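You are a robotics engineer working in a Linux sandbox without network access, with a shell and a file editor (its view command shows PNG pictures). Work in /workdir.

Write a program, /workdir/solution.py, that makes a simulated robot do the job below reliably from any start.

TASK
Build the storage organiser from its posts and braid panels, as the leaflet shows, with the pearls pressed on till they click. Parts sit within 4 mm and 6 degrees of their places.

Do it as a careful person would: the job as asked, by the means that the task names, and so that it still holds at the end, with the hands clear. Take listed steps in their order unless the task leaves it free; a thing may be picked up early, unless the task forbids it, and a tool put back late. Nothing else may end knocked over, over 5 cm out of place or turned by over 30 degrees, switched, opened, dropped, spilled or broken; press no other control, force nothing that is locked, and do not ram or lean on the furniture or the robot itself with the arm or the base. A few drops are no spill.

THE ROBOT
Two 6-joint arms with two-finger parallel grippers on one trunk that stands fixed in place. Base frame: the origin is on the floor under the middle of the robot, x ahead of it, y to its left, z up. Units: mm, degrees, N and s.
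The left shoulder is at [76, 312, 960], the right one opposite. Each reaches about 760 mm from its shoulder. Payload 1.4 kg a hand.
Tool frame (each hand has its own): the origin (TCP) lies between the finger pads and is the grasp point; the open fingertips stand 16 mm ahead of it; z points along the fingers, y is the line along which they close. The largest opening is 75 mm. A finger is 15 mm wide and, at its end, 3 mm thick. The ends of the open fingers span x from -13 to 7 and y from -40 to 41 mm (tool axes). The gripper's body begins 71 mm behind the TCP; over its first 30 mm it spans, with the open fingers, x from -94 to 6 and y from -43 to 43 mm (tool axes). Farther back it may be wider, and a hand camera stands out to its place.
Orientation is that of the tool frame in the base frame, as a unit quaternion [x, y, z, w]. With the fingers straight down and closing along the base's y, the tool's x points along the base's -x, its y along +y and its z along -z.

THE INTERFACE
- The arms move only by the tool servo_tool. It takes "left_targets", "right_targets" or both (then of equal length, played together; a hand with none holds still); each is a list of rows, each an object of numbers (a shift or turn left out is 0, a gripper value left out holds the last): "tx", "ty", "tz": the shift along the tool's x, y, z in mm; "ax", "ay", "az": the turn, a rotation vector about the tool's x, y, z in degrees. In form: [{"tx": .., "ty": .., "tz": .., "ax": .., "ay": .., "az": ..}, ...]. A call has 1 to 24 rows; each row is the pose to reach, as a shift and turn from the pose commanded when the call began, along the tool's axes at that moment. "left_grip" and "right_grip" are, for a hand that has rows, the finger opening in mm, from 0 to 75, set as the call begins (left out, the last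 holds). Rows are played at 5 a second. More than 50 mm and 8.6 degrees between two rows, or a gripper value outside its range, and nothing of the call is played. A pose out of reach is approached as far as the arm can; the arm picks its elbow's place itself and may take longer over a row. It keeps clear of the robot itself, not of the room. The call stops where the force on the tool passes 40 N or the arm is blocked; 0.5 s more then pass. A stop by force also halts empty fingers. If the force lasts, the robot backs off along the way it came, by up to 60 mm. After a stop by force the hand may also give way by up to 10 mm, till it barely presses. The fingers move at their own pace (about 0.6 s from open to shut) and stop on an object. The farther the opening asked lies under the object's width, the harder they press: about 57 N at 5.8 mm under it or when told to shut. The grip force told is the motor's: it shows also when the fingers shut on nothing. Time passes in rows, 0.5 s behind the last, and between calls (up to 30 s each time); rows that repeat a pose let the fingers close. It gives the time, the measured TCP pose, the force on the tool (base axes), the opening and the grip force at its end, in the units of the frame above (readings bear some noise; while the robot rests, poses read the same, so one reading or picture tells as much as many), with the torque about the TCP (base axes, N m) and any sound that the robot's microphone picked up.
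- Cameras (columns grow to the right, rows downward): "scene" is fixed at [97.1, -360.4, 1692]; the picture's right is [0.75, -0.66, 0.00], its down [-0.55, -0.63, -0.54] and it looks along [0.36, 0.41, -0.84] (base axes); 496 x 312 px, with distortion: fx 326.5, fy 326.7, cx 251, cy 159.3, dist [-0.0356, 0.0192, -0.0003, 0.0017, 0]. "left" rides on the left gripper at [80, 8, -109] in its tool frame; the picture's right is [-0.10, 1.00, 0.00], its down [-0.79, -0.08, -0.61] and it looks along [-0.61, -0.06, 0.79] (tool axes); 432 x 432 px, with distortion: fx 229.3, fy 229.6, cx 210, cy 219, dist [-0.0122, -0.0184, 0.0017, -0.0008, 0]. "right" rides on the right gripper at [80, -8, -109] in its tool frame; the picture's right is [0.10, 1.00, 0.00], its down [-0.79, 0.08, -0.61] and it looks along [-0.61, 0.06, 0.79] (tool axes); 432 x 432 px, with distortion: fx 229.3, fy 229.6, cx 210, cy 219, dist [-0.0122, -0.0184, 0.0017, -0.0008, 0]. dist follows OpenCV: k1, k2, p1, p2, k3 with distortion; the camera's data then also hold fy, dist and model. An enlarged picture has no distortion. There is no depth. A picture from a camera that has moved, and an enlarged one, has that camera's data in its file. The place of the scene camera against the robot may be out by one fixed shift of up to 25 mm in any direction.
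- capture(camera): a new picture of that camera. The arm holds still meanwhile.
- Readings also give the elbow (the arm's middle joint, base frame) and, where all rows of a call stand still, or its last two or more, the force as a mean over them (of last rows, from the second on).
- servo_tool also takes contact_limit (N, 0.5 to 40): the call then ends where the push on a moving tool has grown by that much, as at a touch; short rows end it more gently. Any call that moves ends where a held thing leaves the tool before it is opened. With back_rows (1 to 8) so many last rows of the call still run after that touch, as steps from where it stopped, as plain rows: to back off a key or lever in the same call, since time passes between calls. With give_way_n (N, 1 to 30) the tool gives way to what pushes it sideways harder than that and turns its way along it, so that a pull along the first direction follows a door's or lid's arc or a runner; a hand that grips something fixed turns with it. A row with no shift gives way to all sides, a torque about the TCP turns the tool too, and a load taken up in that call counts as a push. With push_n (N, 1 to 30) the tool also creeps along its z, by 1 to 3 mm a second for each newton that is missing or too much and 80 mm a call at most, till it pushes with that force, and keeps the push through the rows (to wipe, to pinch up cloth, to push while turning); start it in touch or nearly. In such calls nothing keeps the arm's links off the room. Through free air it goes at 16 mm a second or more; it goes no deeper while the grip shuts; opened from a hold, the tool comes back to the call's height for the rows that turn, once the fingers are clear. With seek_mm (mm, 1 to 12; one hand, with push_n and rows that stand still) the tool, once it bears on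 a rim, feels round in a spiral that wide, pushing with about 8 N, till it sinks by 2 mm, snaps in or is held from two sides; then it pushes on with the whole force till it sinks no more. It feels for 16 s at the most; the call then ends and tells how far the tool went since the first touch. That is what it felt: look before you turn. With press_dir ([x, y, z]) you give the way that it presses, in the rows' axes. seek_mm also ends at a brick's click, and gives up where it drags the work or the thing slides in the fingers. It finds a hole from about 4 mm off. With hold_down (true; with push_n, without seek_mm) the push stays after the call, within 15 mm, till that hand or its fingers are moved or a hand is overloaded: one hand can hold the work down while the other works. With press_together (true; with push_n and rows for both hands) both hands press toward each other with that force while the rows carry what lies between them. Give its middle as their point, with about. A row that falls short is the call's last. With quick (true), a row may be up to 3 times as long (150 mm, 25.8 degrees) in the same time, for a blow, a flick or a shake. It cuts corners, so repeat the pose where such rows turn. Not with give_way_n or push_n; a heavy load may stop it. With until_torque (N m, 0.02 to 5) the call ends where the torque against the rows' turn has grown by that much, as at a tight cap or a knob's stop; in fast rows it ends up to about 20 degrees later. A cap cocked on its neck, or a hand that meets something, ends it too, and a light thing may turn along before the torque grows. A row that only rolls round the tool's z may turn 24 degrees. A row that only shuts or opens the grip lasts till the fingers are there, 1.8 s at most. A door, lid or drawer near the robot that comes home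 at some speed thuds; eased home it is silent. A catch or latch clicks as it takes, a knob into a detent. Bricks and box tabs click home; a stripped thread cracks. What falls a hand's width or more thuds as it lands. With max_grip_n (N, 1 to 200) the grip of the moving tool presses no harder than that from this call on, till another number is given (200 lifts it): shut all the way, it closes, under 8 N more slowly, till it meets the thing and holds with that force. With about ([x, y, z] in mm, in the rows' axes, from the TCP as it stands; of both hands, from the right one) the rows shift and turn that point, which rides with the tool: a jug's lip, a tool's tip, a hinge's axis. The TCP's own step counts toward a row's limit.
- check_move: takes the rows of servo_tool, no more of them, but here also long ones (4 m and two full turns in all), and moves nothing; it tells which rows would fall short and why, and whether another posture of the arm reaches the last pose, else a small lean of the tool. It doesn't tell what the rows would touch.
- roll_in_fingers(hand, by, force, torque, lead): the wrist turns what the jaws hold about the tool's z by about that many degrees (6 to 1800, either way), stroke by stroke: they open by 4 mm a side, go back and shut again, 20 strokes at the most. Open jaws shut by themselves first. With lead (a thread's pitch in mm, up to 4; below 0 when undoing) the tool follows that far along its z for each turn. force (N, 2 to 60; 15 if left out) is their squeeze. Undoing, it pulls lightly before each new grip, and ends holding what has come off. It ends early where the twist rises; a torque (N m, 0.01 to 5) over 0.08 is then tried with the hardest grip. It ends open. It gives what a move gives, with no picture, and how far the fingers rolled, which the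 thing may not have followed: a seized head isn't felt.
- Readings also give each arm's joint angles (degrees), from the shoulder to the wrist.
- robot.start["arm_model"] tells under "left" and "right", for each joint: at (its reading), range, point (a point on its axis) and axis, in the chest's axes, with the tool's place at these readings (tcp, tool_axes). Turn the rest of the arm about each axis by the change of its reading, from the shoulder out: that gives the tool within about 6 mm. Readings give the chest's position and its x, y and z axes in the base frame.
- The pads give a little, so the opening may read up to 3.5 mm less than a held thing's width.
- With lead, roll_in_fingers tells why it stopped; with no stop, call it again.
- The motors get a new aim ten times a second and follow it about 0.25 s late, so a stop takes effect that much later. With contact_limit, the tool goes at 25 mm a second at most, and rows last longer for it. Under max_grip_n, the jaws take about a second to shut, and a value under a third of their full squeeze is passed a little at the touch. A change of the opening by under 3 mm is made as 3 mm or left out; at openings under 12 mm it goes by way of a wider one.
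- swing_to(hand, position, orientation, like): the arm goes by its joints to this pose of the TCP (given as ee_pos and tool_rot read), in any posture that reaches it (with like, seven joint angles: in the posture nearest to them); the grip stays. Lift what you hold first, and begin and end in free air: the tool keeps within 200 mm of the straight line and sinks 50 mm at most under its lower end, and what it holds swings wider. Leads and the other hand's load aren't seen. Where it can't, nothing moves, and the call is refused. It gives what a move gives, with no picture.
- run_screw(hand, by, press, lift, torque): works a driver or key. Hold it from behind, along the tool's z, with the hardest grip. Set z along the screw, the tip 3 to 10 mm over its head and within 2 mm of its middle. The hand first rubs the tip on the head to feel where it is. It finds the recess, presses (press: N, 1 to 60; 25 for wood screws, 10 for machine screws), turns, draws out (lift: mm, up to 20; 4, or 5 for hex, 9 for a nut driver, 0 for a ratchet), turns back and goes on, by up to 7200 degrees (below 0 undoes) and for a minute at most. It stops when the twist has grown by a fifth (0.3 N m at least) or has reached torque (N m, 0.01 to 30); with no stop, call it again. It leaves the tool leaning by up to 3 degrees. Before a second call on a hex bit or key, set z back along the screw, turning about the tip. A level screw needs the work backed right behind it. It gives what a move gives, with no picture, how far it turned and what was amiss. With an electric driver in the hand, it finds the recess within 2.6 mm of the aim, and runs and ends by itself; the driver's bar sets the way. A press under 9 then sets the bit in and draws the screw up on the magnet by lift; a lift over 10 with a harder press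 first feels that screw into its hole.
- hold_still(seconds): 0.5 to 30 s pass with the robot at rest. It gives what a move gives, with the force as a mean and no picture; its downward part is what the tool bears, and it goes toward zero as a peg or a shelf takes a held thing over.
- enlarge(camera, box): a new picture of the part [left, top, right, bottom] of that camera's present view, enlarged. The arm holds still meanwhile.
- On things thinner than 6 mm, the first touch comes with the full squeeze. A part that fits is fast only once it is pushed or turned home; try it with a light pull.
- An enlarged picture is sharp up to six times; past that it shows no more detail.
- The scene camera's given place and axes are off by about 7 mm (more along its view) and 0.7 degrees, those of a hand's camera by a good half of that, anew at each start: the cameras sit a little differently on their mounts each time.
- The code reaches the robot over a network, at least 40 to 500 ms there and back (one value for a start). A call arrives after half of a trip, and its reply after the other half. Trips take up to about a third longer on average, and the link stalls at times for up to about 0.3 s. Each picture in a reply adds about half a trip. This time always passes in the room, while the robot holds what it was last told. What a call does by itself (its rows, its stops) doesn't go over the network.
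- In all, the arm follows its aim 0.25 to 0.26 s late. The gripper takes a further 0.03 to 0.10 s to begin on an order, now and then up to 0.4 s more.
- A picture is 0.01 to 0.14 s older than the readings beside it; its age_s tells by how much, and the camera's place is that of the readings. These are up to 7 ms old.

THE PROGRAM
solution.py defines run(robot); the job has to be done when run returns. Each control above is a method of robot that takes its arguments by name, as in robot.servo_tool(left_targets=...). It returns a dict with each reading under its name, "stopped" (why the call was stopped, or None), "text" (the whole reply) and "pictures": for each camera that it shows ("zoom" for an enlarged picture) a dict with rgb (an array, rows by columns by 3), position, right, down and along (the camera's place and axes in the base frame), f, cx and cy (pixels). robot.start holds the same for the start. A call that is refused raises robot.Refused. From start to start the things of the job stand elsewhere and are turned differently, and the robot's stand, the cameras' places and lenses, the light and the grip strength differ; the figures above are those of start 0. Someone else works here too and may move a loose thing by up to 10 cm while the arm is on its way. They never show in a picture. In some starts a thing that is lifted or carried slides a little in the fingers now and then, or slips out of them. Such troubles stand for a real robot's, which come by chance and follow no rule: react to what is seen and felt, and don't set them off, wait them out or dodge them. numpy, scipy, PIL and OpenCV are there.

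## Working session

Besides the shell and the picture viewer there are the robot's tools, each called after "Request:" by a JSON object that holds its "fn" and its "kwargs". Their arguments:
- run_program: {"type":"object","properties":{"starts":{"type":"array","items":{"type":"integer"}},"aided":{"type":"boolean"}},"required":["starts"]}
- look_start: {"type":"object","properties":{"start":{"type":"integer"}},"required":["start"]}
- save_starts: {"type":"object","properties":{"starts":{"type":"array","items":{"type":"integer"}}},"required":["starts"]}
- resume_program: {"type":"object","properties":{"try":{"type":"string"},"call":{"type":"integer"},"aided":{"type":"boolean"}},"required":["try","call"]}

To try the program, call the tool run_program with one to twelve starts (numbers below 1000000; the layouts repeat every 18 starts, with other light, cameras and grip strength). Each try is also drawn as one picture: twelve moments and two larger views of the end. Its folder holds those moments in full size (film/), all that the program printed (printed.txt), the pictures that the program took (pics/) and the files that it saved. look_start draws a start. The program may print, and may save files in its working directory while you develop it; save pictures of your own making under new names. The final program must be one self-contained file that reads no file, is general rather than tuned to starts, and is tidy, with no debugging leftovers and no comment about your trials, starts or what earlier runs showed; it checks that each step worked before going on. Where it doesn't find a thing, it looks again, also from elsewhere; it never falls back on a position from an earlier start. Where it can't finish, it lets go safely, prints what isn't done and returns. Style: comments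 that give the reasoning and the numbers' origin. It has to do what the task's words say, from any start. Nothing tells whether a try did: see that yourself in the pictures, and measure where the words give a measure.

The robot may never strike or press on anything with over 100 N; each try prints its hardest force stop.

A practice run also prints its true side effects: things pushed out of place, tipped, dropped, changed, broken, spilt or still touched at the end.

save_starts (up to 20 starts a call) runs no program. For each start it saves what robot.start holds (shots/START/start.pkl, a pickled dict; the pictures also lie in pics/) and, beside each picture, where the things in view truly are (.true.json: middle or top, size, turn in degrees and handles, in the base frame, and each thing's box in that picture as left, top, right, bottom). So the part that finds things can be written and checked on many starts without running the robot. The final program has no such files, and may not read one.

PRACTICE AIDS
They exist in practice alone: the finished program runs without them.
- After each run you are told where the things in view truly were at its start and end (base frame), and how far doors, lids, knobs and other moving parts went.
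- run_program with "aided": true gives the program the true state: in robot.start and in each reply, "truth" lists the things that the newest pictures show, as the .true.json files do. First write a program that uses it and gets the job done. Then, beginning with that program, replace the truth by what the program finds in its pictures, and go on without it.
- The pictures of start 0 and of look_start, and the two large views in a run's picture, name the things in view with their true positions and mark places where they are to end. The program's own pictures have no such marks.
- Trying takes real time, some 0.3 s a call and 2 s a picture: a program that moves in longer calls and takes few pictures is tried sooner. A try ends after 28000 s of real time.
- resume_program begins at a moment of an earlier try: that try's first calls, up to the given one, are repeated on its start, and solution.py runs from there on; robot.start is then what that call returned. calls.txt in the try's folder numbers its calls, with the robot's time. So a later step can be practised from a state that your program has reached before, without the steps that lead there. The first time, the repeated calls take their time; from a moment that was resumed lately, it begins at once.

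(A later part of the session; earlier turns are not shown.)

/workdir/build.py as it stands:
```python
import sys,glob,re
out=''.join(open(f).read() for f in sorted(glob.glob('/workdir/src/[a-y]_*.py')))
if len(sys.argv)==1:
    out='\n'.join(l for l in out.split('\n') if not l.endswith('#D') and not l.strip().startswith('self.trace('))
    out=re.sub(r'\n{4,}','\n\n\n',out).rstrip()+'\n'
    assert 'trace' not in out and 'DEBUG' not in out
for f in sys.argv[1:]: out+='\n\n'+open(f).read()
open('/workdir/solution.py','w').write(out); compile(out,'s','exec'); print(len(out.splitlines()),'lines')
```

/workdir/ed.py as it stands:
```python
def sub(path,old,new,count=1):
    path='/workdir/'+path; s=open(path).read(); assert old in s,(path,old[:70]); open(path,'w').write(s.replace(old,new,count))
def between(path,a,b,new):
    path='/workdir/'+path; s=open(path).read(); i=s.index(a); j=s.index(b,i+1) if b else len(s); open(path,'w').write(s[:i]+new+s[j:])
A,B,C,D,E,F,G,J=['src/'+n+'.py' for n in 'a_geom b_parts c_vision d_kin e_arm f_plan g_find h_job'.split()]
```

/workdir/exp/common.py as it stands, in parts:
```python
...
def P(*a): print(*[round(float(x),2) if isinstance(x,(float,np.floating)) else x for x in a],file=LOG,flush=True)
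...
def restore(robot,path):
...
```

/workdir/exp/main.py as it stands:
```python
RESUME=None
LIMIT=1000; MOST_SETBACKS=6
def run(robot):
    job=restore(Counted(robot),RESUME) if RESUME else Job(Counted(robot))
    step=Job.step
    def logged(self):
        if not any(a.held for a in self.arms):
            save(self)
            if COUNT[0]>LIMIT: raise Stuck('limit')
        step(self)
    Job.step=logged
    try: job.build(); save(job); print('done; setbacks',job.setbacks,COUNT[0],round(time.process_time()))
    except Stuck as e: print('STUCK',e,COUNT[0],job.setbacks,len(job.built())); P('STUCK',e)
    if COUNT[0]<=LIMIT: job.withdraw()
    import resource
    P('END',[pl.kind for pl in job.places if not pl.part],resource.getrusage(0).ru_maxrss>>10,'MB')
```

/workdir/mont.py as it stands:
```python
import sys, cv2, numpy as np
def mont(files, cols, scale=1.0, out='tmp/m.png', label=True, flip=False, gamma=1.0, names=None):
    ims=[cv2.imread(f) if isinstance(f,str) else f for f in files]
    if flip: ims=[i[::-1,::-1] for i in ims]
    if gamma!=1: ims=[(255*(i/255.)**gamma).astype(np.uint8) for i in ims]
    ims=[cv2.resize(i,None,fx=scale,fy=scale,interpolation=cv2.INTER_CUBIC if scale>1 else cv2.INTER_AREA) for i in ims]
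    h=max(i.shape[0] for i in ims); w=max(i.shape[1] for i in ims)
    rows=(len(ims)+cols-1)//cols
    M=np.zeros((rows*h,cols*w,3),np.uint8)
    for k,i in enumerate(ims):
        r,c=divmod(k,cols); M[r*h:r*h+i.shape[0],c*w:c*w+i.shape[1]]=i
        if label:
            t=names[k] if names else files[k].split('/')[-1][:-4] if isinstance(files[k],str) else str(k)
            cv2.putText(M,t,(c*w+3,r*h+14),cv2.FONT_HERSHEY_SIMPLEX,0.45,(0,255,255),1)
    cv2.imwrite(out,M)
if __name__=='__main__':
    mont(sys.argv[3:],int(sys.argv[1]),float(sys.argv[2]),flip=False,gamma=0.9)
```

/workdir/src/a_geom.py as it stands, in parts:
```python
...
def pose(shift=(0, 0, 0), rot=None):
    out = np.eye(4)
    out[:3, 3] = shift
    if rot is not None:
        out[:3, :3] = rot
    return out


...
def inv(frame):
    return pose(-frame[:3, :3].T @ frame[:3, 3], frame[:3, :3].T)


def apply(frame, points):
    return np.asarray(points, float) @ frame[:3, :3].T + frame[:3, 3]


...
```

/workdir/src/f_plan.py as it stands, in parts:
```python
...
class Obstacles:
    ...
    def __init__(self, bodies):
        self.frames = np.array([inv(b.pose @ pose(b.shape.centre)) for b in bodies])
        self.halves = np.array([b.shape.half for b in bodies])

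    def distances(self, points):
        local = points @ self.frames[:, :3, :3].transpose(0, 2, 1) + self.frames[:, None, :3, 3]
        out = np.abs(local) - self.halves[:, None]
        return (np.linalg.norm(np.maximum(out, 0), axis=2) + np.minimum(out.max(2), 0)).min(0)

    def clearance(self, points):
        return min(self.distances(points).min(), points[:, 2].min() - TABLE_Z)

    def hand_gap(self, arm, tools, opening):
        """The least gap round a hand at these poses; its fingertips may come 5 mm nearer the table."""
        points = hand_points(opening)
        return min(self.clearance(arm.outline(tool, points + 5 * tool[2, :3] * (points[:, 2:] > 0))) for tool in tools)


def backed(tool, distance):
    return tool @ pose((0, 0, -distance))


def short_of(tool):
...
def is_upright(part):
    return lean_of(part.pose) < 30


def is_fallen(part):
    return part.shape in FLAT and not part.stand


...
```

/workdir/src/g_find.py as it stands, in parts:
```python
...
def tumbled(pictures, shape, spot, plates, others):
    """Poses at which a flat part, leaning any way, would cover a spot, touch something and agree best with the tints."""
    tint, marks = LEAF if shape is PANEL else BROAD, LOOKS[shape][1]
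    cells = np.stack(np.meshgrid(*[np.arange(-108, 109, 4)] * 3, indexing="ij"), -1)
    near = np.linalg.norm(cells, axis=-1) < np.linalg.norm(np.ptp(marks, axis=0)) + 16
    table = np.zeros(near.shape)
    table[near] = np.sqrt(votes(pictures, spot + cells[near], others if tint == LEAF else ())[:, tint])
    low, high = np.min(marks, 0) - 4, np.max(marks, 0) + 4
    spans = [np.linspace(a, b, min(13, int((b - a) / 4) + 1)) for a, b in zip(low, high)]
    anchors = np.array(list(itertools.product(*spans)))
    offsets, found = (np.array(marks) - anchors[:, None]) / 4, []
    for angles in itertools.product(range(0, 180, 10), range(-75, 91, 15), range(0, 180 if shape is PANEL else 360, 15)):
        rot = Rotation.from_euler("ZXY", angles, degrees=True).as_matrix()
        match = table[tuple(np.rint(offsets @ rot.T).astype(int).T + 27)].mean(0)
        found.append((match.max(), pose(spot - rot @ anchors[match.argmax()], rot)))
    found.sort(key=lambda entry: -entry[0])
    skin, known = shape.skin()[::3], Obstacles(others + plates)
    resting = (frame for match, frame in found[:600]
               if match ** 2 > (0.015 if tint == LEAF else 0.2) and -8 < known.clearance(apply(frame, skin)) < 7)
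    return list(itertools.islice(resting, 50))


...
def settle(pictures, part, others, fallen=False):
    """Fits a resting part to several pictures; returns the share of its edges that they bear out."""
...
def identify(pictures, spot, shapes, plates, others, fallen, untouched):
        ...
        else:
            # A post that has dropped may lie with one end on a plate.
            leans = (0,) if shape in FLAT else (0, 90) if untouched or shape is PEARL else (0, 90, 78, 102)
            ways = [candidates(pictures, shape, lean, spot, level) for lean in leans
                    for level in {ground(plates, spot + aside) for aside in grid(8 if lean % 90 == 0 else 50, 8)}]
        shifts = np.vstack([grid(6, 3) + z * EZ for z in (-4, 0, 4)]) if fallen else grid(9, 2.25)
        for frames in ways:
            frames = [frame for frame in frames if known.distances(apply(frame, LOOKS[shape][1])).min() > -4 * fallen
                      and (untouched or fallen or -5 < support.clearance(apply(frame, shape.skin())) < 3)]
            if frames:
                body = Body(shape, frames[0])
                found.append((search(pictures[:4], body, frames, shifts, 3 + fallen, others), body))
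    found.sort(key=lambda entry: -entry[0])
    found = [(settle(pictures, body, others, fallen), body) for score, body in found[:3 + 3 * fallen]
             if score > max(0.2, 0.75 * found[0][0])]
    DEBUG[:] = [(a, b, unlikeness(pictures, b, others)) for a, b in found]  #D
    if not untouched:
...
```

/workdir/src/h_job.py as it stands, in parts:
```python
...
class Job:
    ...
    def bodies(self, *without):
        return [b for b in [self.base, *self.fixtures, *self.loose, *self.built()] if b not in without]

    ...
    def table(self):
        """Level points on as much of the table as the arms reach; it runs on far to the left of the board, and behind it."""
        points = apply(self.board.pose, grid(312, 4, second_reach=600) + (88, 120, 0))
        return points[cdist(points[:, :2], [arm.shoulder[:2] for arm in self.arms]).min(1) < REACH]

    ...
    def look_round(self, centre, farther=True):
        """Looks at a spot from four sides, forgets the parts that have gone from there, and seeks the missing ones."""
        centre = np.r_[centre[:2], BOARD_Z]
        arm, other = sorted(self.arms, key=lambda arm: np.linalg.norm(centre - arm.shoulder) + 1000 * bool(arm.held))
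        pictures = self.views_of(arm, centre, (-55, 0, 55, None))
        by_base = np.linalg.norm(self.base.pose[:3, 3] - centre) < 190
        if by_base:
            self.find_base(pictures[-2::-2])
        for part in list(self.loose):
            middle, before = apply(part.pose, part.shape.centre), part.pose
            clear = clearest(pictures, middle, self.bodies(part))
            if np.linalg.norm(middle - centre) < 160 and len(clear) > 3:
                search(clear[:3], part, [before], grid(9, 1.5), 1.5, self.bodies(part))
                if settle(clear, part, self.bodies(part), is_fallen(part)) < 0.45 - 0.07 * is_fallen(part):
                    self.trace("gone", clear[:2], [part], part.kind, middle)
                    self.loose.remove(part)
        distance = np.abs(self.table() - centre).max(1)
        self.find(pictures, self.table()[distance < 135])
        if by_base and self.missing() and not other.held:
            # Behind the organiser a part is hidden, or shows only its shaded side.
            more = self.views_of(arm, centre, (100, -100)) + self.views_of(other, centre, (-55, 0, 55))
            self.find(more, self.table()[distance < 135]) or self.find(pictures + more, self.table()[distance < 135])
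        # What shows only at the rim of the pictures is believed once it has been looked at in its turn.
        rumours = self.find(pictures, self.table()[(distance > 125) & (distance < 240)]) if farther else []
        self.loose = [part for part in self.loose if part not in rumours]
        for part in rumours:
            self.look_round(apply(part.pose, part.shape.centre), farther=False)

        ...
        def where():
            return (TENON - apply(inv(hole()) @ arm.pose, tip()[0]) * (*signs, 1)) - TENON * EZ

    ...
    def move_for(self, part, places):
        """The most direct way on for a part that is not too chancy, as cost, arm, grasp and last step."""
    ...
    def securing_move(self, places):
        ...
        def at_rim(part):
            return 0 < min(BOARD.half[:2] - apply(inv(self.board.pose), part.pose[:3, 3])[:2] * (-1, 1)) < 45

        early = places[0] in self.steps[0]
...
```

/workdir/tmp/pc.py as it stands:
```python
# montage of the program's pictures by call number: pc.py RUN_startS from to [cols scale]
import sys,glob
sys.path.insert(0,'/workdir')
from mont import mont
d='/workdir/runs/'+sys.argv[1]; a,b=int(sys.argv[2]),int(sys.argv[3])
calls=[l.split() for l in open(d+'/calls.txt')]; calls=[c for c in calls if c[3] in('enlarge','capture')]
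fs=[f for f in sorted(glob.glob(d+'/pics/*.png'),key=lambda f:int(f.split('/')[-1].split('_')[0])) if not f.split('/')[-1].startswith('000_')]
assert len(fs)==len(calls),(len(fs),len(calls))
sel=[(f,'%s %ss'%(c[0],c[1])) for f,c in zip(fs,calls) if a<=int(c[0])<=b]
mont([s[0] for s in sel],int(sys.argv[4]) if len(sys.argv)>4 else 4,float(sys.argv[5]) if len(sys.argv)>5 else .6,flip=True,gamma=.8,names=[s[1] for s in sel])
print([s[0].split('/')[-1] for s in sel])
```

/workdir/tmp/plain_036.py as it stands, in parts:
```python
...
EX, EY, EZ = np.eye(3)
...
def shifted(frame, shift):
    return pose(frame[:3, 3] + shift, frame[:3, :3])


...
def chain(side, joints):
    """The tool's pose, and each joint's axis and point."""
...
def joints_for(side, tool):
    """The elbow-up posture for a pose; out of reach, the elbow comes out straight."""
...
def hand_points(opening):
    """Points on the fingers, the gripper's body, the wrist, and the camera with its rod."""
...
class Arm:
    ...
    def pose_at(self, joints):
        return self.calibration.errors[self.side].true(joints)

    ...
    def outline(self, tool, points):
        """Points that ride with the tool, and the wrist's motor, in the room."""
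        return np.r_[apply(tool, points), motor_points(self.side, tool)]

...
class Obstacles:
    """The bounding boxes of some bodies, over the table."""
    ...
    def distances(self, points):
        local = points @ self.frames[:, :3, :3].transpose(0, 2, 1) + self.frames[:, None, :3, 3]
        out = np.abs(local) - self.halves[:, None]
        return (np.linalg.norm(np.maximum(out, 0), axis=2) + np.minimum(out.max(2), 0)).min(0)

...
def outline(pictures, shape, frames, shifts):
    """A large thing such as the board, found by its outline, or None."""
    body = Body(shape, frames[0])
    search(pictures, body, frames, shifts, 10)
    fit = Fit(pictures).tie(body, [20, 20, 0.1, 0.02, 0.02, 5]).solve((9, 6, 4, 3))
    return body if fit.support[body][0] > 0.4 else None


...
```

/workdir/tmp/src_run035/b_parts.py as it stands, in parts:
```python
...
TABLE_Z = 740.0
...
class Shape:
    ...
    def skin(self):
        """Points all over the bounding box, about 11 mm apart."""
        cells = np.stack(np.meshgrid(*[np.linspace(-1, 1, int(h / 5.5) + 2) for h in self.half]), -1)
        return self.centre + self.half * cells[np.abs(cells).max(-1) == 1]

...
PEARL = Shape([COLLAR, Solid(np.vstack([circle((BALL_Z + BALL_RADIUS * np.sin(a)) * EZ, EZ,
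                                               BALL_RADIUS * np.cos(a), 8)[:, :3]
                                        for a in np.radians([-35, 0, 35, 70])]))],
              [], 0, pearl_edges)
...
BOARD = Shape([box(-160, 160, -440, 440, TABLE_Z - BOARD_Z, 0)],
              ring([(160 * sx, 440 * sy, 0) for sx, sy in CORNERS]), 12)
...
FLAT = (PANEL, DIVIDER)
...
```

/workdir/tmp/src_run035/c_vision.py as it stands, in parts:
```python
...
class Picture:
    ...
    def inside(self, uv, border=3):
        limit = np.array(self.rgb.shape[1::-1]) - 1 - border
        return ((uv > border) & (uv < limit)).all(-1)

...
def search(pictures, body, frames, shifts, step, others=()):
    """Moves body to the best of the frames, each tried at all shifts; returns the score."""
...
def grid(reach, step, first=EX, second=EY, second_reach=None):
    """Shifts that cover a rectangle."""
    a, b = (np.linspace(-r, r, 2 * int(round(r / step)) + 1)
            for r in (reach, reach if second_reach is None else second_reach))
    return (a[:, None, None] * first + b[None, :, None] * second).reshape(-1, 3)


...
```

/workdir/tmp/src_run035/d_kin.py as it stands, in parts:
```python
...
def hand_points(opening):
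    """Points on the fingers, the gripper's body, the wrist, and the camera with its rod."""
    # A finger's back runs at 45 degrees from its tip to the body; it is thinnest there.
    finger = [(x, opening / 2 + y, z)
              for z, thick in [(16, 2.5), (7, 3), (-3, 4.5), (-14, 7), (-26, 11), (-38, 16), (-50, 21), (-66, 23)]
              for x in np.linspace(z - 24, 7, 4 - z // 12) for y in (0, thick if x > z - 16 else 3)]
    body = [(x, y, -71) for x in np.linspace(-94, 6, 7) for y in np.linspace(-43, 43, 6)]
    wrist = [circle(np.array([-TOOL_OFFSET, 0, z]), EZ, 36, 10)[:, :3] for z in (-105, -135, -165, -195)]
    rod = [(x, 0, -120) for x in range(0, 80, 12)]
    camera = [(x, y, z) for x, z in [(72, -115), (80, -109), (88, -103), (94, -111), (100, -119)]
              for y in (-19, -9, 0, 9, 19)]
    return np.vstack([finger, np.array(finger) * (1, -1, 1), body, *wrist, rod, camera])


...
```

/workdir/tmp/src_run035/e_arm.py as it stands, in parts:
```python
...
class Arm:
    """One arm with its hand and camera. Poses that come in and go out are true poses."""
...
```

View /workdir/tmp/m.png

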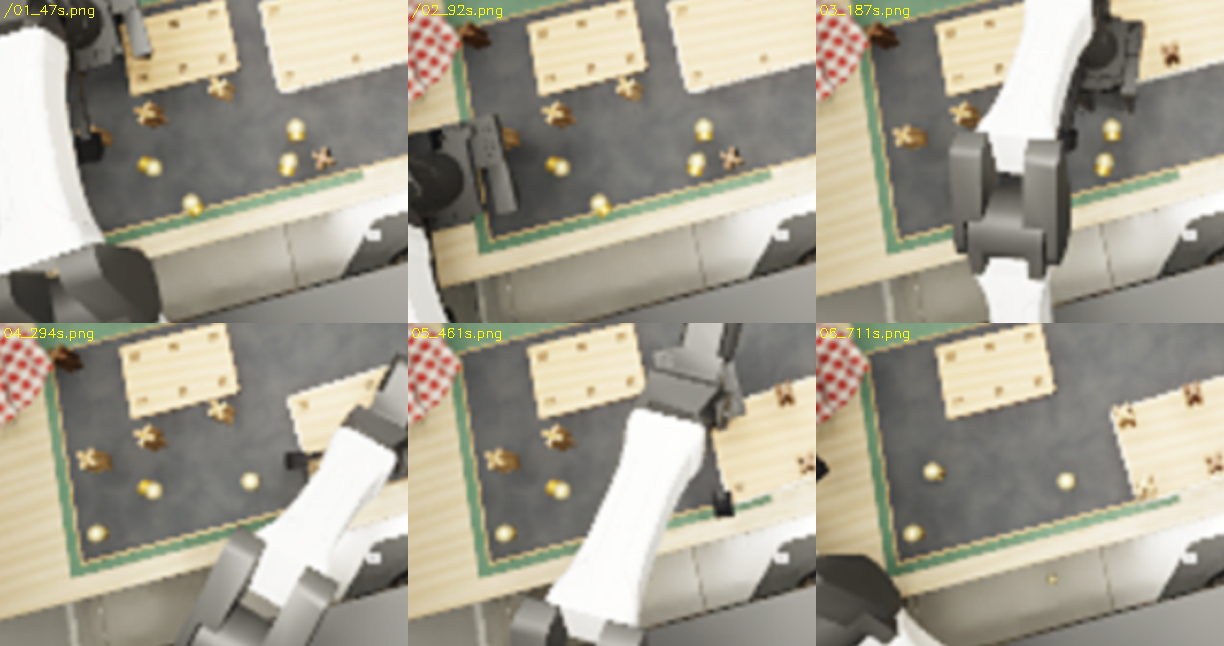

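```bash
cd /workdir && python3 tmp/pc.py 036_start66 91 175 4 0.6;  awk '$1>134 && $1<175 {printf "%s:%s:%s ", $1,int($2),substr($4,1,3)}' runs/036_start66/calls.txt
```

```text
['112_zoom.png', '122_zoom.png', '124_zoom.png', '132_zoom.png', '142_zoom.png', '164_zoom.png', '183_zoom.png', '199_zoom.png', '205_zoom.png']
135:236:ser 136:236:enl 137:239:ser 138:241:ser 139:243:ser 140:248:ser 141:251:ser 142:253:ser 143:255:ser 144:257:ser 145:259:ser 146:261:ser 147:263:ser 148:265:swi 149:269:ser 150:273:ser 151:275:ser 152:277:ser 153:277:enl 154:280:ser 155:282:ser 156:284:ser 157:286:ser 158:288:ser 159:290:ser 160:292:ser 161:294:ser 162:296:ser 163:297:ser 164:298:ser 165:301:ser 166:302:ser 167:303:enl 168:308:ser 169:312:ser 170:314:ser 171:315:ser 172:316:enl 173:318:ser 174:320:ser 
```

View /workdir/tmp/m.png

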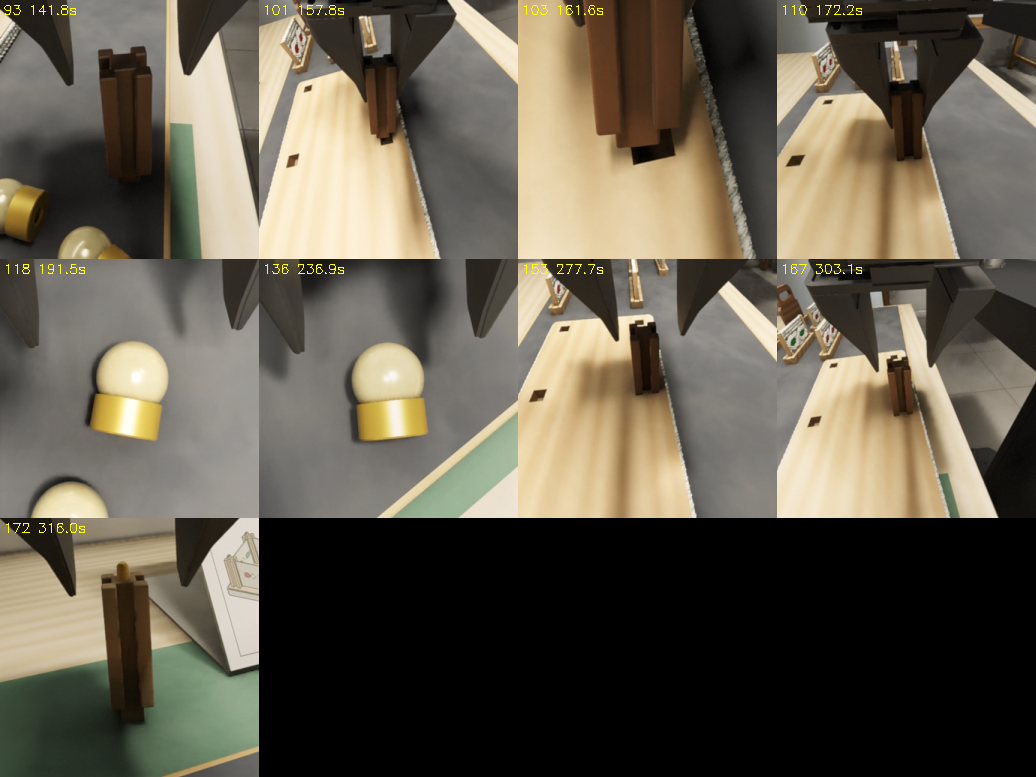

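```bash
cd /workdir && cat > exp/scene.py <<'EOF'
LIMIT=150
_play=Arm.play
def _p(self,commands,*a,**k):
    try: _play(self,commands,*a,**k)
    finally:
        if COUNT[0]>112:
            im=self.robot.r.enlarge(camera='scene',box=[70,150,270,300])['pictures']['zoom']['rgb']
            cv2.imwrite('s%04d.jpg'%COUNT[0],np.array(im,np.uint8)[...,::-1])
Arm.play=_p
_sm=Job.securing_move
def _s(self,places):
    for p in self.loose:
        if p.shape is PEARL: P('   pearl',p.pose[:3,3],apply(inv(self.board.pose),p.pose[:3,3]),p.pose[:3,2],self.move_for(p,[])[0] if not is_upright(p) else 'up')
    return _sm(self,places)
Job.securing_move=_s
EOF
python3 build.py exp/common.py exp/main.py exp/scene.py
```

```text
2724 lines
```

Request:
{"fn": "run_program", "kwargs": {"starts": [66]}}

```text
start 66: the program ran to its end; ended at 338 s after 211 calls; force stops 0; side effects: none; picture: runs/037_start66/film.png
truly, at the start (base frame, mm): organiser base middle [500.0, 50.0, 757.0], turned -90.0 degrees; corner post middle [448.0, 244.0, 792.0], turned 61.0 degrees; corner post middle [662.0, 355.0, 783.0], turned -102.0 degrees; dark post middle [318.0, 127.0, 788.0], turned -78.0 degrees; dark post middle [582.0, 450.0, 788.0], turned -173.0 degrees; corner post middle [437.0, 348.0, 792.0], turned 12.0 degrees; corner post middle [425.0, 430.0, 792.0], turned -178.0 degrees; braid panel middle [580.0, -160.0, 780.0], turned -90.0 degrees; braid panel middle [515.0, -285.0, 780.0], turned -90.0 degrees; braid panel middle [450.0, -160.0, 780.0], turned -90.0 degrees; braid panel middle [385.0, -285.0, 780.0], turned -90.0 degrees; braid panel middle [450.0, -285.0, 780.0], turned -90.0 degrees; braid panel middle [515.0, -160.0, 780.0],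 turned -90.0 degrees; handle divider middle [580.0, -285.0, 803.0], turned -90.0 degrees; pearl finial middle [372.0, 370.0, 761.0], turned -35.0 degrees; pearl finial middle [371.0, 158.0, 761.0], turned 80.0 degrees
truly, at the end (base frame, mm): organiser base middle [368.0, 25.0, 757.0], turned -87.0 degrees; corner post middle [448.0, 244.0, 792.0], turned 61.0 degrees; corner post middle [662.0, 355.0, 783.0], turned -102.0 degrees; dark post middle [318.0, 22.0, 792.0], turned -88.0 degrees; dark post middle [582.0, 450.0, 788.0], turned -173.0 degrees; corner post middle [437.0, 348.0, 792.0], turned 12.0 degrees; corner post middle [425.0, 430.0, 792.0], turned -178.0 degrees; braid panel middle [580.0, -160.0, 780.0], turned -90.0 degrees; braid panel middle [515.0, -285.0, 780.0], turned -90.0 degrees; braid panel middle [450.0, -160.0, 780.0], turned -90.0 degrees; braid panel middle [385.0, -285.0, 780.0], turned -90.0 degrees; braid panel middle [450.0, -285.0, 780.0], turned -90.0 degrees; braid panel middle [515.0, -160.0, 780.0], turned -90.0 degrees; handle divider middle [580.0, -285.0, 803.0], turned -90.0 degrees; pearl finial middle [371.0, 370.0, 761.0], turned -35.0 degrees; pearl finial middle [361.0, 265.0, 764.0], turned 121.0 degrees
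STUCK limit 167 0 1
```

```bash
cd /workdir && grep -E "pearl|PLAN|set|took|found" runs/037_start66/log.txt | cut -c1-200; ls runs/037_start66/s0*.jpg | wc -l; python3 - <<'EOF'
from mont import mont
import glob,cv2
fs=sorted(glob.glob('runs/037_start66/s0*.jpg'))
print([f[-8:-4] for f in fs]); print(cv2.imread(fs[0]).shape)
mont(fs[8:32:2],4,0.62*496/cv2.imread(fs[0]).shape[1])
EOF
```

```text
   90 found [('light post', [672.0, 356.0, 781.0], 0), ('pearl', [310.0, 325.0, 761.0], 88), ('pearl', [376.0, 159.0, 761.0], 87), ('light post', [430.0, 432.0, 793.0], 0), ('pearl', [378.0, 373.0, 76
   pearl [297.2 318.3 760.3] [-165.   266.9   11.3] [0.9 0.5 0. ] 57.66
   pearl [361.2 161.9 760.2] [-100.9  110.5   11.2] [ 1.  -0.2  0. ] 73.85
   pearl [386.2 384.6 759.9] [-75.9 333.2  10.9] [-0.6 -0.8  0. ] 22.23
   pearl [320.1 188.3 759.4] [-142.   136.9   10.4] [ 0.9 -0.5  0. ] 98.0
   90 PLAN dark post [323. 127. 787.] 0 left insert_post cost 0 tilt 20 skew 0 [-50.   0.] 22
   96 took dark post 21.2 [ 0.5 -0.8  0.   0.3 -0.  -0.2]
   pearl [297.2 318.3 760.3] [-165.   266.9   11.3] [0.9 0.5 0. ] 57.66
   pearl [361.2 161.9 760.2] [-100.9  110.5   11.2] [ 1.  -0.2  0. ] 73.85
   pearl [386.2 384.6 759.9] [-75.9 333.2  10.9] [-0.6 -0.8  0. ] 22.23
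   pearl [320.1 188.3 759.4] [-142.   136.9   10.4] [ 0.9 -0.5  0. ] 50.15
   114 PLAN pearl [376. 159. 761.] 87 left set_down cost 73 tilt 19 skew 15 [372. 261.] 23
   124 took pearl 22.1 [-0.7  0.6 -0.1  0.1 -0.   0. ]
   128 set [-4.3  4.3  1.4 -1.5 -1.7  0.5] [-3.1 -0.8  9.2]
   pearl [297.2 318.3 760.3] [-165.   266.9   11.3] [0.9 0.5 0. ] 57.66
   pearl [386.2 384.6 759.9] [-75.9 333.2  10.9] [-0.6 -0.8  0. ] 22.23
   pearl [320.1 188.3 759.4] [-142.   136.9   10.4] [ 0.9 -0.5  0. ] 39.97
   pearl [373.6 269.1 749. ] [-88.5 217.7   0. ] [0. 0. 1.] up
   131 PLAN pearl [333. 181. 760.] 87 left set_down cost 39 tilt 19 skew 0 [507. 456.] 23
   140 took pearl 22.4 [ 2.1  0.2  0.8  0.1  0.2 -0.2]
   145 set [ 0.8 -0.3 -0.8 -0.1  0.2 -0.4] [-1.3  1.2  3.8]
   pearl [297.2 318.3 760.3] [-165.   266.9   11.3] [0.9 0.5 0. ] 57.66
   pearl [386.2 384.6 759.9] [-75.9 333.2  10.9] [-0.6 -0.8  0. ] 22.23
   pearl [373.6 269.1 749. ] [-88.5 217.7   0. ] [0. 0. 1.] up
   pearl [505.7 458.4 749. ] [ 43.6 407.    0. ] [0. 0. 1.] up
END ['light post', 'dark post', 'light post', 'light post', 'light post', 'red panel', 'red panel', 'red panel', 'red panel', 'green panel', 'green panel', 'divider', 'pearl', 'pearl', 'pearl', 'pearl
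44
['0113', '0114', '0115', '0118', '0119', '0121', '0122', '0123', '0124', '0125', '0126', '0127', '0128', '0129', '0130', '0131', '0132', '0135', '0136', '0138', '0139', '0140', '0141', '0143', '0144', '0145', '0146', '0147', '0148', '0149', '0152', '0153', '0155', '0156', '0157', '0158', '0159', '0160', '0161', '0162', '0163', '0164', '0165', '0166']
(312, 496, 3)
```

View /workdir/tmp/m.png

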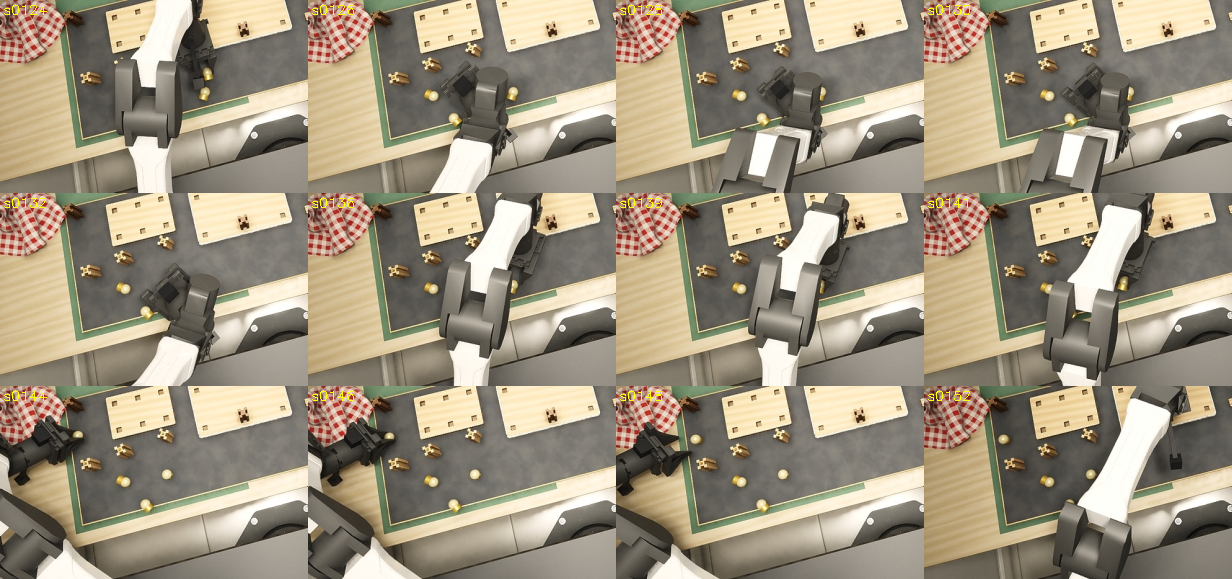

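```bash
cd /workdir && cat > solution.py <<'EOF'
import cv2, numpy as np
def run(robot):
    s=robot.start
    print(s['left_ee_pos'],s['left_tool_rot'],s['left_width'])
    im=robot.enlarge(camera='scene',box=[70,150,270,300])['pictures']['zoom']['rgb']
    cv2.imwrite('s.jpg',np.array(im,np.uint8)[...,::-1])
    im=robot.capture(camera='left')['pictures']['left']['rgb']
    cv2.imwrite('l.jpg',np.array(im,np.uint8)[::-1,::-1,::-1])
EOF
```

```text
(no output)
```

Request:
{"fn": "resume_program", "kwargs": {"try": "036_start66", "call": 144}}

```text
start 66: the program ran to its end; ended at 259 s after 2 calls; force stops 0; side effects: og pearl on the floor; og pearl is still touched; picture: runs/038_start66/film.png
truly, at the start (base frame, mm): organiser base middle [500.0, 50.0, 757.0], turned -90.0 degrees; corner post middle [448.0, 244.0, 792.0], turned 61.0 degrees; corner post middle [662.0, 355.0, 783.0], turned -102.0 degrees; dark post middle [318.0, 127.0, 788.0], turned -78.0 degrees; dark post middle [582.0, 450.0, 788.0], turned -173.0 degrees; corner post middle [437.0, 348.0, 792.0], turned 12.0 degrees; corner post middle [425.0, 430.0, 792.0], turned -178.0 degrees; braid panel middle [580.0, -160.0, 780.0], turned -90.0 degrees; braid panel middle [515.0, -285.0, 780.0], turned -90.0 degrees; braid panel middle [450.0, -160.0, 780.0], turned -90.0 degrees; braid panel middle [385.0, -285.0, 780.0], turned -90.0 degrees; braid panel middle [450.0, -285.0, 780.0], turned -90.0 degrees; braid panel middle [515.0, -160.0, 780.0], turned -90.0 degrees; handle divider middle [580.0, -285.0, 803.0], turned -90.0 degrees; pearl finial middle [372.0, 370.0, 761.0], turned -35.0 degrees; pearl finial middle [371.0, 158.0, 761.0], turned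 80.0 degrees
truly, at the end (base frame, mm): organiser base middle [500.0, 50.0, 757.0], turned -90.0 degrees; corner post middle [448.0, 244.0, 792.0], turned 61.0 degrees; corner post middle [662.0, 355.0, 783.0], turned -102.0 degrees; dark post middle [450.0, 50.0, 792.0], turned -89.0 degrees; dark post middle [582.0, 450.0, 788.0], turned -173.0 degrees; corner post middle [437.0, 348.0, 792.0], turned 12.0 degrees; corner post middle [425.0, 430.0, 792.0], turned -178.0 degrees; braid panel middle [580.0, -160.0, 780.0], turned -90.0 degrees; braid panel middle [515.0, -285.0, 780.0], turned -90.0 degrees; braid panel middle [450.0, -160.0, 780.0], turned -90.0 degrees; braid panel middle [385.0, -285.0, 780.0], turned -90.0 degrees; braid panel middle [450.0, -285.0, 780.0], turned -90.0 degrees; braid panel middle [515.0, -160.0, 780.0], turned -90.0 degrees; handle divider middle [580.0, -285.0, 803.0], turned -90.0 degrees; pearl finial middle [372.0, 370.0, 761.0], turned -35.0 degrees; pearl finial middle [331.0, 454.0, 764.0], turned 150.0 degrees
[352.0, 235.9, 770.5] [-0.429, 0.777, 0.252, 0.385] 22.2
```

Request:
{"fn": "resume_program", "kwargs": {"try": "036_start66", "call": 126}}

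```text
start 66: the program ran to its end; ended at 216 s after 2 calls; force stops 0; side effects: og pearl is still touched; picture: runs/039_start66/film.png
truly, at the start (base frame, mm): organiser base middle [500.0, 50.0, 757.0], turned -90.0 degrees; corner post middle [448.0, 244.0, 792.0], turned 61.0 degrees; corner post middle [662.0, 355.0, 783.0], turned -102.0 degrees; dark post middle [318.0, 127.0, 788.0], turned -78.0 degrees; dark post middle [582.0, 450.0, 788.0], turned -173.0 degrees; corner post middle [437.0, 348.0, 792.0], turned 12.0 degrees; corner post middle [425.0, 430.0, 792.0], turned -178.0 degrees; braid panel middle [580.0, -160.0, 780.0], turned -90.0 degrees; braid panel middle [515.0, -285.0, 780.0], turned -90.0 degrees; braid panel middle [450.0, -160.0, 780.0], turned -90.0 degrees; braid panel middle [385.0, -285.0, 780.0], turned -90.0 degrees; braid panel middle [450.0, -285.0, 780.0], turned -90.0 degrees; braid panel middle [515.0, -160.0, 780.0], turned -90.0 degrees; handle divider middle [580.0, -285.0, 803.0], turned -90.0 degrees; pearl finial middle [372.0, 370.0, 761.0], turned -35.0 degrees; pearl finial middle [371.0, 158.0, 761.0], turned 80.0 degrees
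truly, at the end (base frame, mm): organiser base middle [500.0, 50.0, 757.0], turned -90.0 degrees; corner post middle [448.0, 244.0, 792.0], turned 61.0 degrees; corner post middle [662.0, 355.0, 783.0], turned -102.0 degrees; dark post middle [450.0, 50.0, 792.0], turned -89.0 degrees; dark post middle [582.0, 450.0, 788.0], turned -173.0 degrees; corner post middle [437.0, 348.0, 792.0], turned 12.0 degrees; corner post middle [425.0, 430.0, 792.0], turned -178.0 degrees; braid panel middle [580.0, -160.0, 780.0], turned -90.0 degrees; braid panel middle [515.0, -285.0, 780.0], turned -90.0 degrees; braid panel middle [450.0, -160.0, 780.0], turned -90.0 degrees; braid panel middle [385.0, -285.0, 780.0], turned -90.0 degrees; braid panel middle [450.0, -285.0, 780.0], turned -90.0 degrees; braid panel middle [515.0, -160.0, 780.0], turned -90.0 degrees; handle divider middle [580.0, -285.0, 803.0], turned -90.0 degrees; pearl finial middle [372.0, 370.0, 761.0], turned -35.0 degrees; pearl finial middle [335.0, 456.0, 782.0], turned 147.0 degrees
[332.9, 450.7, 781.0] [-0.446, 0.783, 0.235, 0.364] 22.1
```

```bash
cd /workdir && python3 - <<'EOF'
from mont import mont
mont(['runs/039_start66/s.jpg','runs/039_start66/l.jpg','runs/038_start66/s.jpg'],3,0.85)
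EOF
cat > tmp/k1.py <<'EOF'
from lib import *
job=restore('037_start66/state114.pkl')
arm=job.left
for pos,q in (([332.9, 450.7, 781.0],[-0.446, 0.783, 0.235, 0.364]),):
    j=joints_for(1,pose(pos,Rotation.from_quat(q).as_matrix())); t=arm.pose_at(j); print(j,t)
    B=[p for p in job.loose if p.shape is PEARL and p.pose[0,3]<300][0]
    for dz in (0,-20):
        tt=shifted(t,dz*EZ); pts=arm.outline(tt,hand_points(46)); d=Obstacles([B]).distances(pts); print(d.min(),pts[d.argmin()],apply(inv(tt),pts[d.argmin()]),'lowest',pts[:,2].min(), apply(inv(tt),apply(B.pose,B.shape.centre)))
    print(chain(1,j)[2])
EOF
cp tmp/plain_036.py /tmp/p.py; python3 build.py exp/common.py exp/main.py; ls runs/037_start66/*.pkl; timeout 100 python3 tmp/k1.py
```

```text
2707 lines
runs/037_start66/state114.pkl
runs/037_start66/state131.pkl
runs/037_start66/state148.pkl
runs/037_start66/state167.pkl
runs/037_start66/state90.pkl
[-14.45  17.36 155.74 -33.   125.52  31.62] [[ -0.3   -0.86   0.4  333.71]
 [ -0.52   0.5    0.69 452.18]
 [ -0.8    0.    -0.6  788.97]
 [  0.     0.     0.     1.  ]]
12.503350892880324 [282.03 325.84 779.96] [  88.  -19. -103.] lowest 773.7671525528423 [ 95.36 -43.87 -80.62]
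9.91435792370235 [282.03 325.81 769.96] [  80.  -19. -109.] lowest 753.7671525528423 [ 79.33 -43.84 -92.57]
[[  60.    300.    960.  ]
 [  79.37  304.99  960.  ]
 [ 155.67  324.65 1211.97]
 [ 241.82  346.84  975.94]
 [ 287.78  358.68  919.16]
 [ 287.78  358.68  919.16]]
```

View /workdir/tmp/m.png

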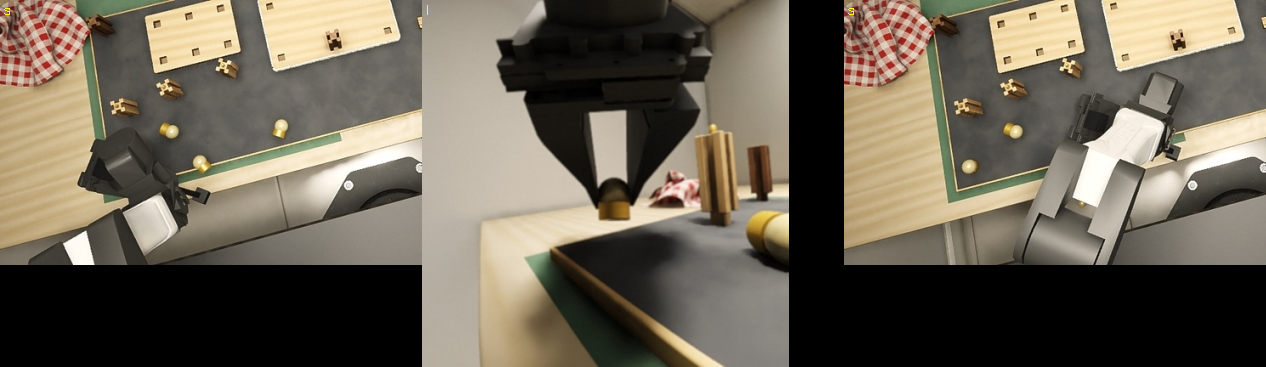

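```bash
cd /workdir && python3 tmp/pc.py 036_start66 800 899 8 0.36 >/dev/null
```

```text
(no output)
```

View /workdir/tmp/m.png

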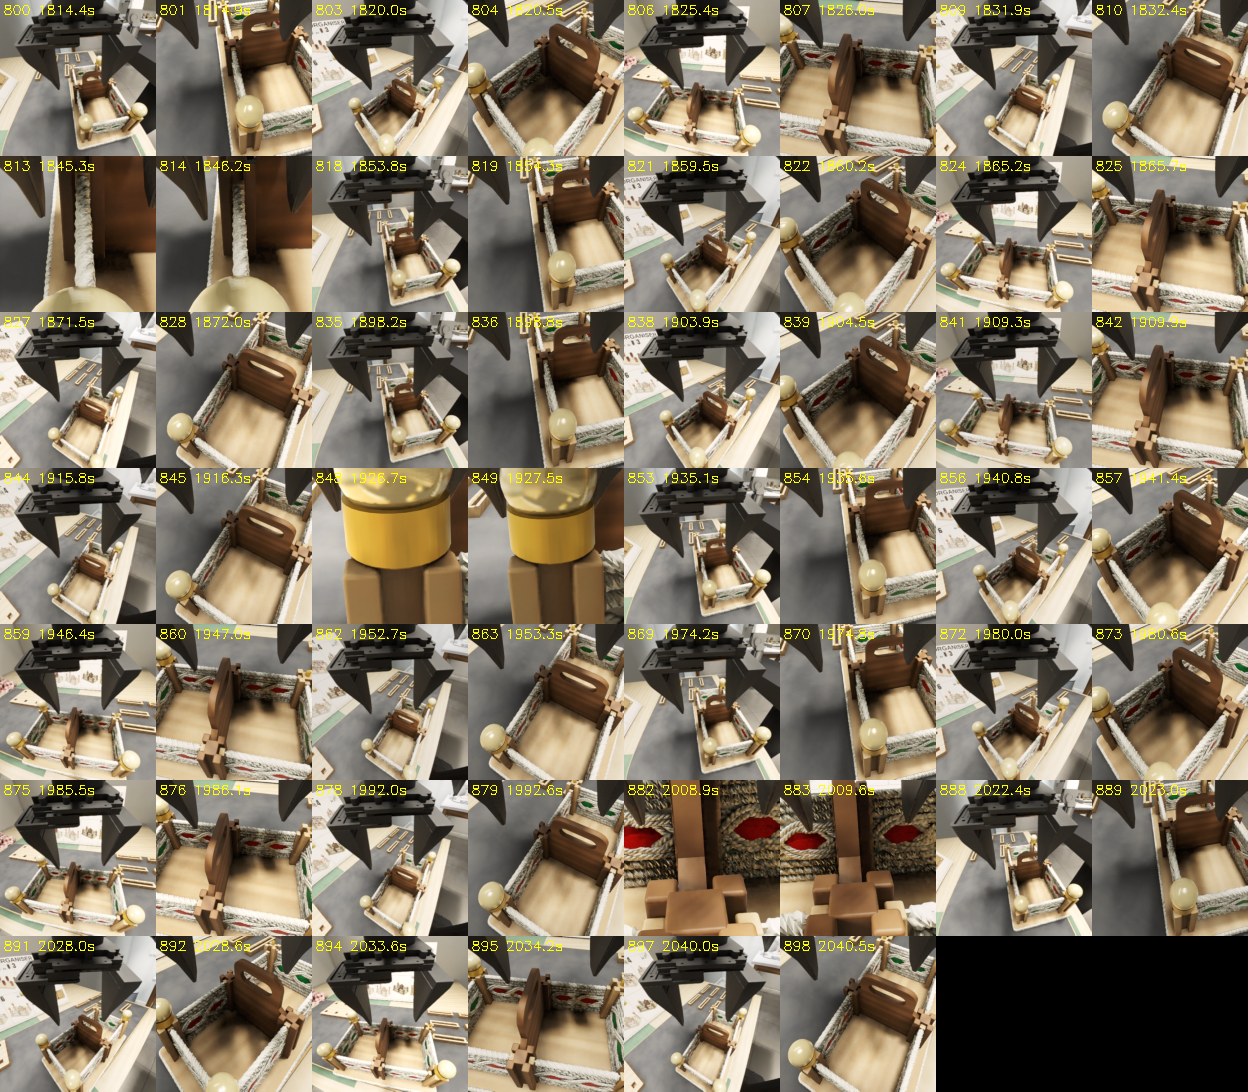

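```bash
cd /workdir && python3 - <<'EOF'
from mont import mont
import glob,cv2
d='runs/036_start66'
calls=[l.split() for l in open(d+'/calls.txt')]; calls=[c for c in calls if c[3] in('enlarge','capture')]
fs=[f for f in sorted(glob.glob(d+'/pics/*.png'),key=lambda f:int(f.split('/')[-1].split('_')[0])) if not f.split('/')[-1].startswith('000_')]
m={int(c[0]):f for c,f in zip(calls,fs)}
ks=(806,824,841,859,875,894)
mont([cv2.imread(m[k])[::-1,::-1][250:432,230:432] for k in ks],6,1.1,names=[str(k) for k in ks])
EOF
```

```text
(no output)
```

View /workdir/tmp/m.png

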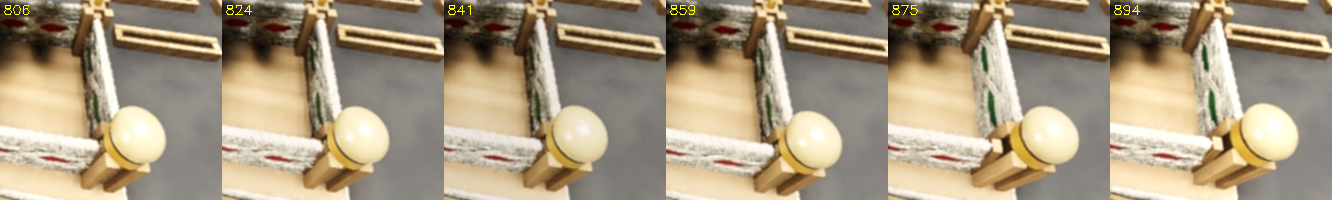

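```bash
cd /workdir && cp solution.py tmp/dev_before.py && python3 - <<'EOF'
from ed import *
between(F,'        self.halves = np.array([b.shape.half for b in bodies])','    def hand_gap(','''        self.halves = np.array([b.shape.half for b in bodies])
        # A lying pearl rolls away at a mere touch, so a gap to it counts for less. No point is ever
        # deeper than 3 mm inside a panel, even if the hand passes right through, so that depth counts for more.
        self.outside = np.array([0.4 if b.shape is PEARL and not is_upright(b) else 1 for b in bodies])
        self.inside = np.array([2 if b.shape in FLAT else 1 for b in bodies])

    def gaps(self, points):
        """Each point's distance from each box, negative inside."""
        local = points @ self.frames[:, :3, :3].transpose(0, 2, 1) + self.frames[:, None, :3, 3]
        out = np.abs(local) - self.halves[:, None]
        return np.linalg.norm(np.maximum(out, 0), axis=2) + np.minimum(out.max(2), 0)

    def distances(self, points):
        return self.gaps(points).min(0)

    def clearance(self, points):
        gaps = self.gaps(points).min(1)
        return min((gaps * np.where(gaps > 0, self.outside, self.inside)).min(), points[:, 2].min() - TABLE_Z)

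''')
sub(D,'for x in range(0, 80, 12)]','for x in range(0, 80, 6)]')
sub(G,'-8 < known.clearance(apply(frame, skin)) < 7)','-8 < known.rest_gap(apply(frame, skin)) < 7)')
sub(G,'-5 < support.clearance(apply(frame, shape.skin())) < 3)','-5 < support.rest_gap(apply(frame, shape.skin())) < 3)')
sub(F,'''    def clearance(self, points):
        gaps''','''    def rest_gap(self, points):
        """About zero for the points of a body that rests on something."""
        return min(self.distances(points).min(), points[:, 2].min() - TABLE_Z)

    def clearance(self, points):
        gaps''')
sub(J,'''            return 0 < min(BOARD.half[:2] - apply(inv(self.board.pose), part.pose[:3, 3])[:2] * (-1, 1)) < 45
''','''            middle = apply(inv(self.board.pose) @ part.pose, PEARL.centre)
            return -5 < min(BOARD.half[:2] - middle[:2] * (-1, 1)) < 45
''')
between(J,'            if np.linalg.norm(middle - centre) < 160 and len(clear) > 3:','        distance = np.abs(self.table()','''            if np.linalg.norm(middle - centre) > 160:
                continue
            if len(clear) > 3:
                search(clear[:3], part, [before], grid(9, 1.5), 1.5, self.bodies(part))
                gone = settle(clear, part, self.bodies(part), is_fallen(part)) < 0.45 - 0.07 * is_fallen(part)
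            else:
                gone = part.moves > 0 and not part.stand      # it was reached for, and now cannot be seen at all
            if gone:
                self.trace("gone", clear[:2], [part], part.kind, middle)
                self.loose.remove(part)
''')
EOF
python3 build.py exp/common.py exp/main.py; cat tmp/a7.py; python3 -c "import lib,inspect" 2>&1; python3 - <<'EOF'
import importlib.util,sys
sys.path.insert(0,'tmp')
print(importlib.util.find_spec('lib'))
EOF
```

```text
2726 lines
from lib import *
import glob,sys,re,time
def show(job):
    t=time.time(); pl=job.open_places(); m=job.choose([p for p in job.loose if any(p.kind==q.kind for q in pl)],pl)
    if m[0]==np.inf: print('none'); return
    cost,arm,g,fin,part=m
    print(part.kind,apply(part.pose,part.shape.centre).round(),round(cost),arm.name,fin.__name__,'w',g.width,'skew',g.skew,'tilt',round(lean_of(g.tool@pose(rot=turn((180,0,0))))),'goal',g.goal_tool[:3,3].round(),round(lean_of(g.goal_tool@pose(rot=turn((180,0,0))))),'%.0fs'%(time.time()-t),(six_of(inv(g.goal[1].held)).round()[:3],bool(g.goal[1].goal)) if fin.__name__=='hand_over' else '')
for a in sys.argv[1:]:
    print(a,end=' '); show(restore(a+'.pkl'))
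ModuleSpec(name='lib', loader=<_frozen_importlib_external.SourceFileLoader object at 0x7f2c37e61260>, origin='/workdir/lib.py')
```

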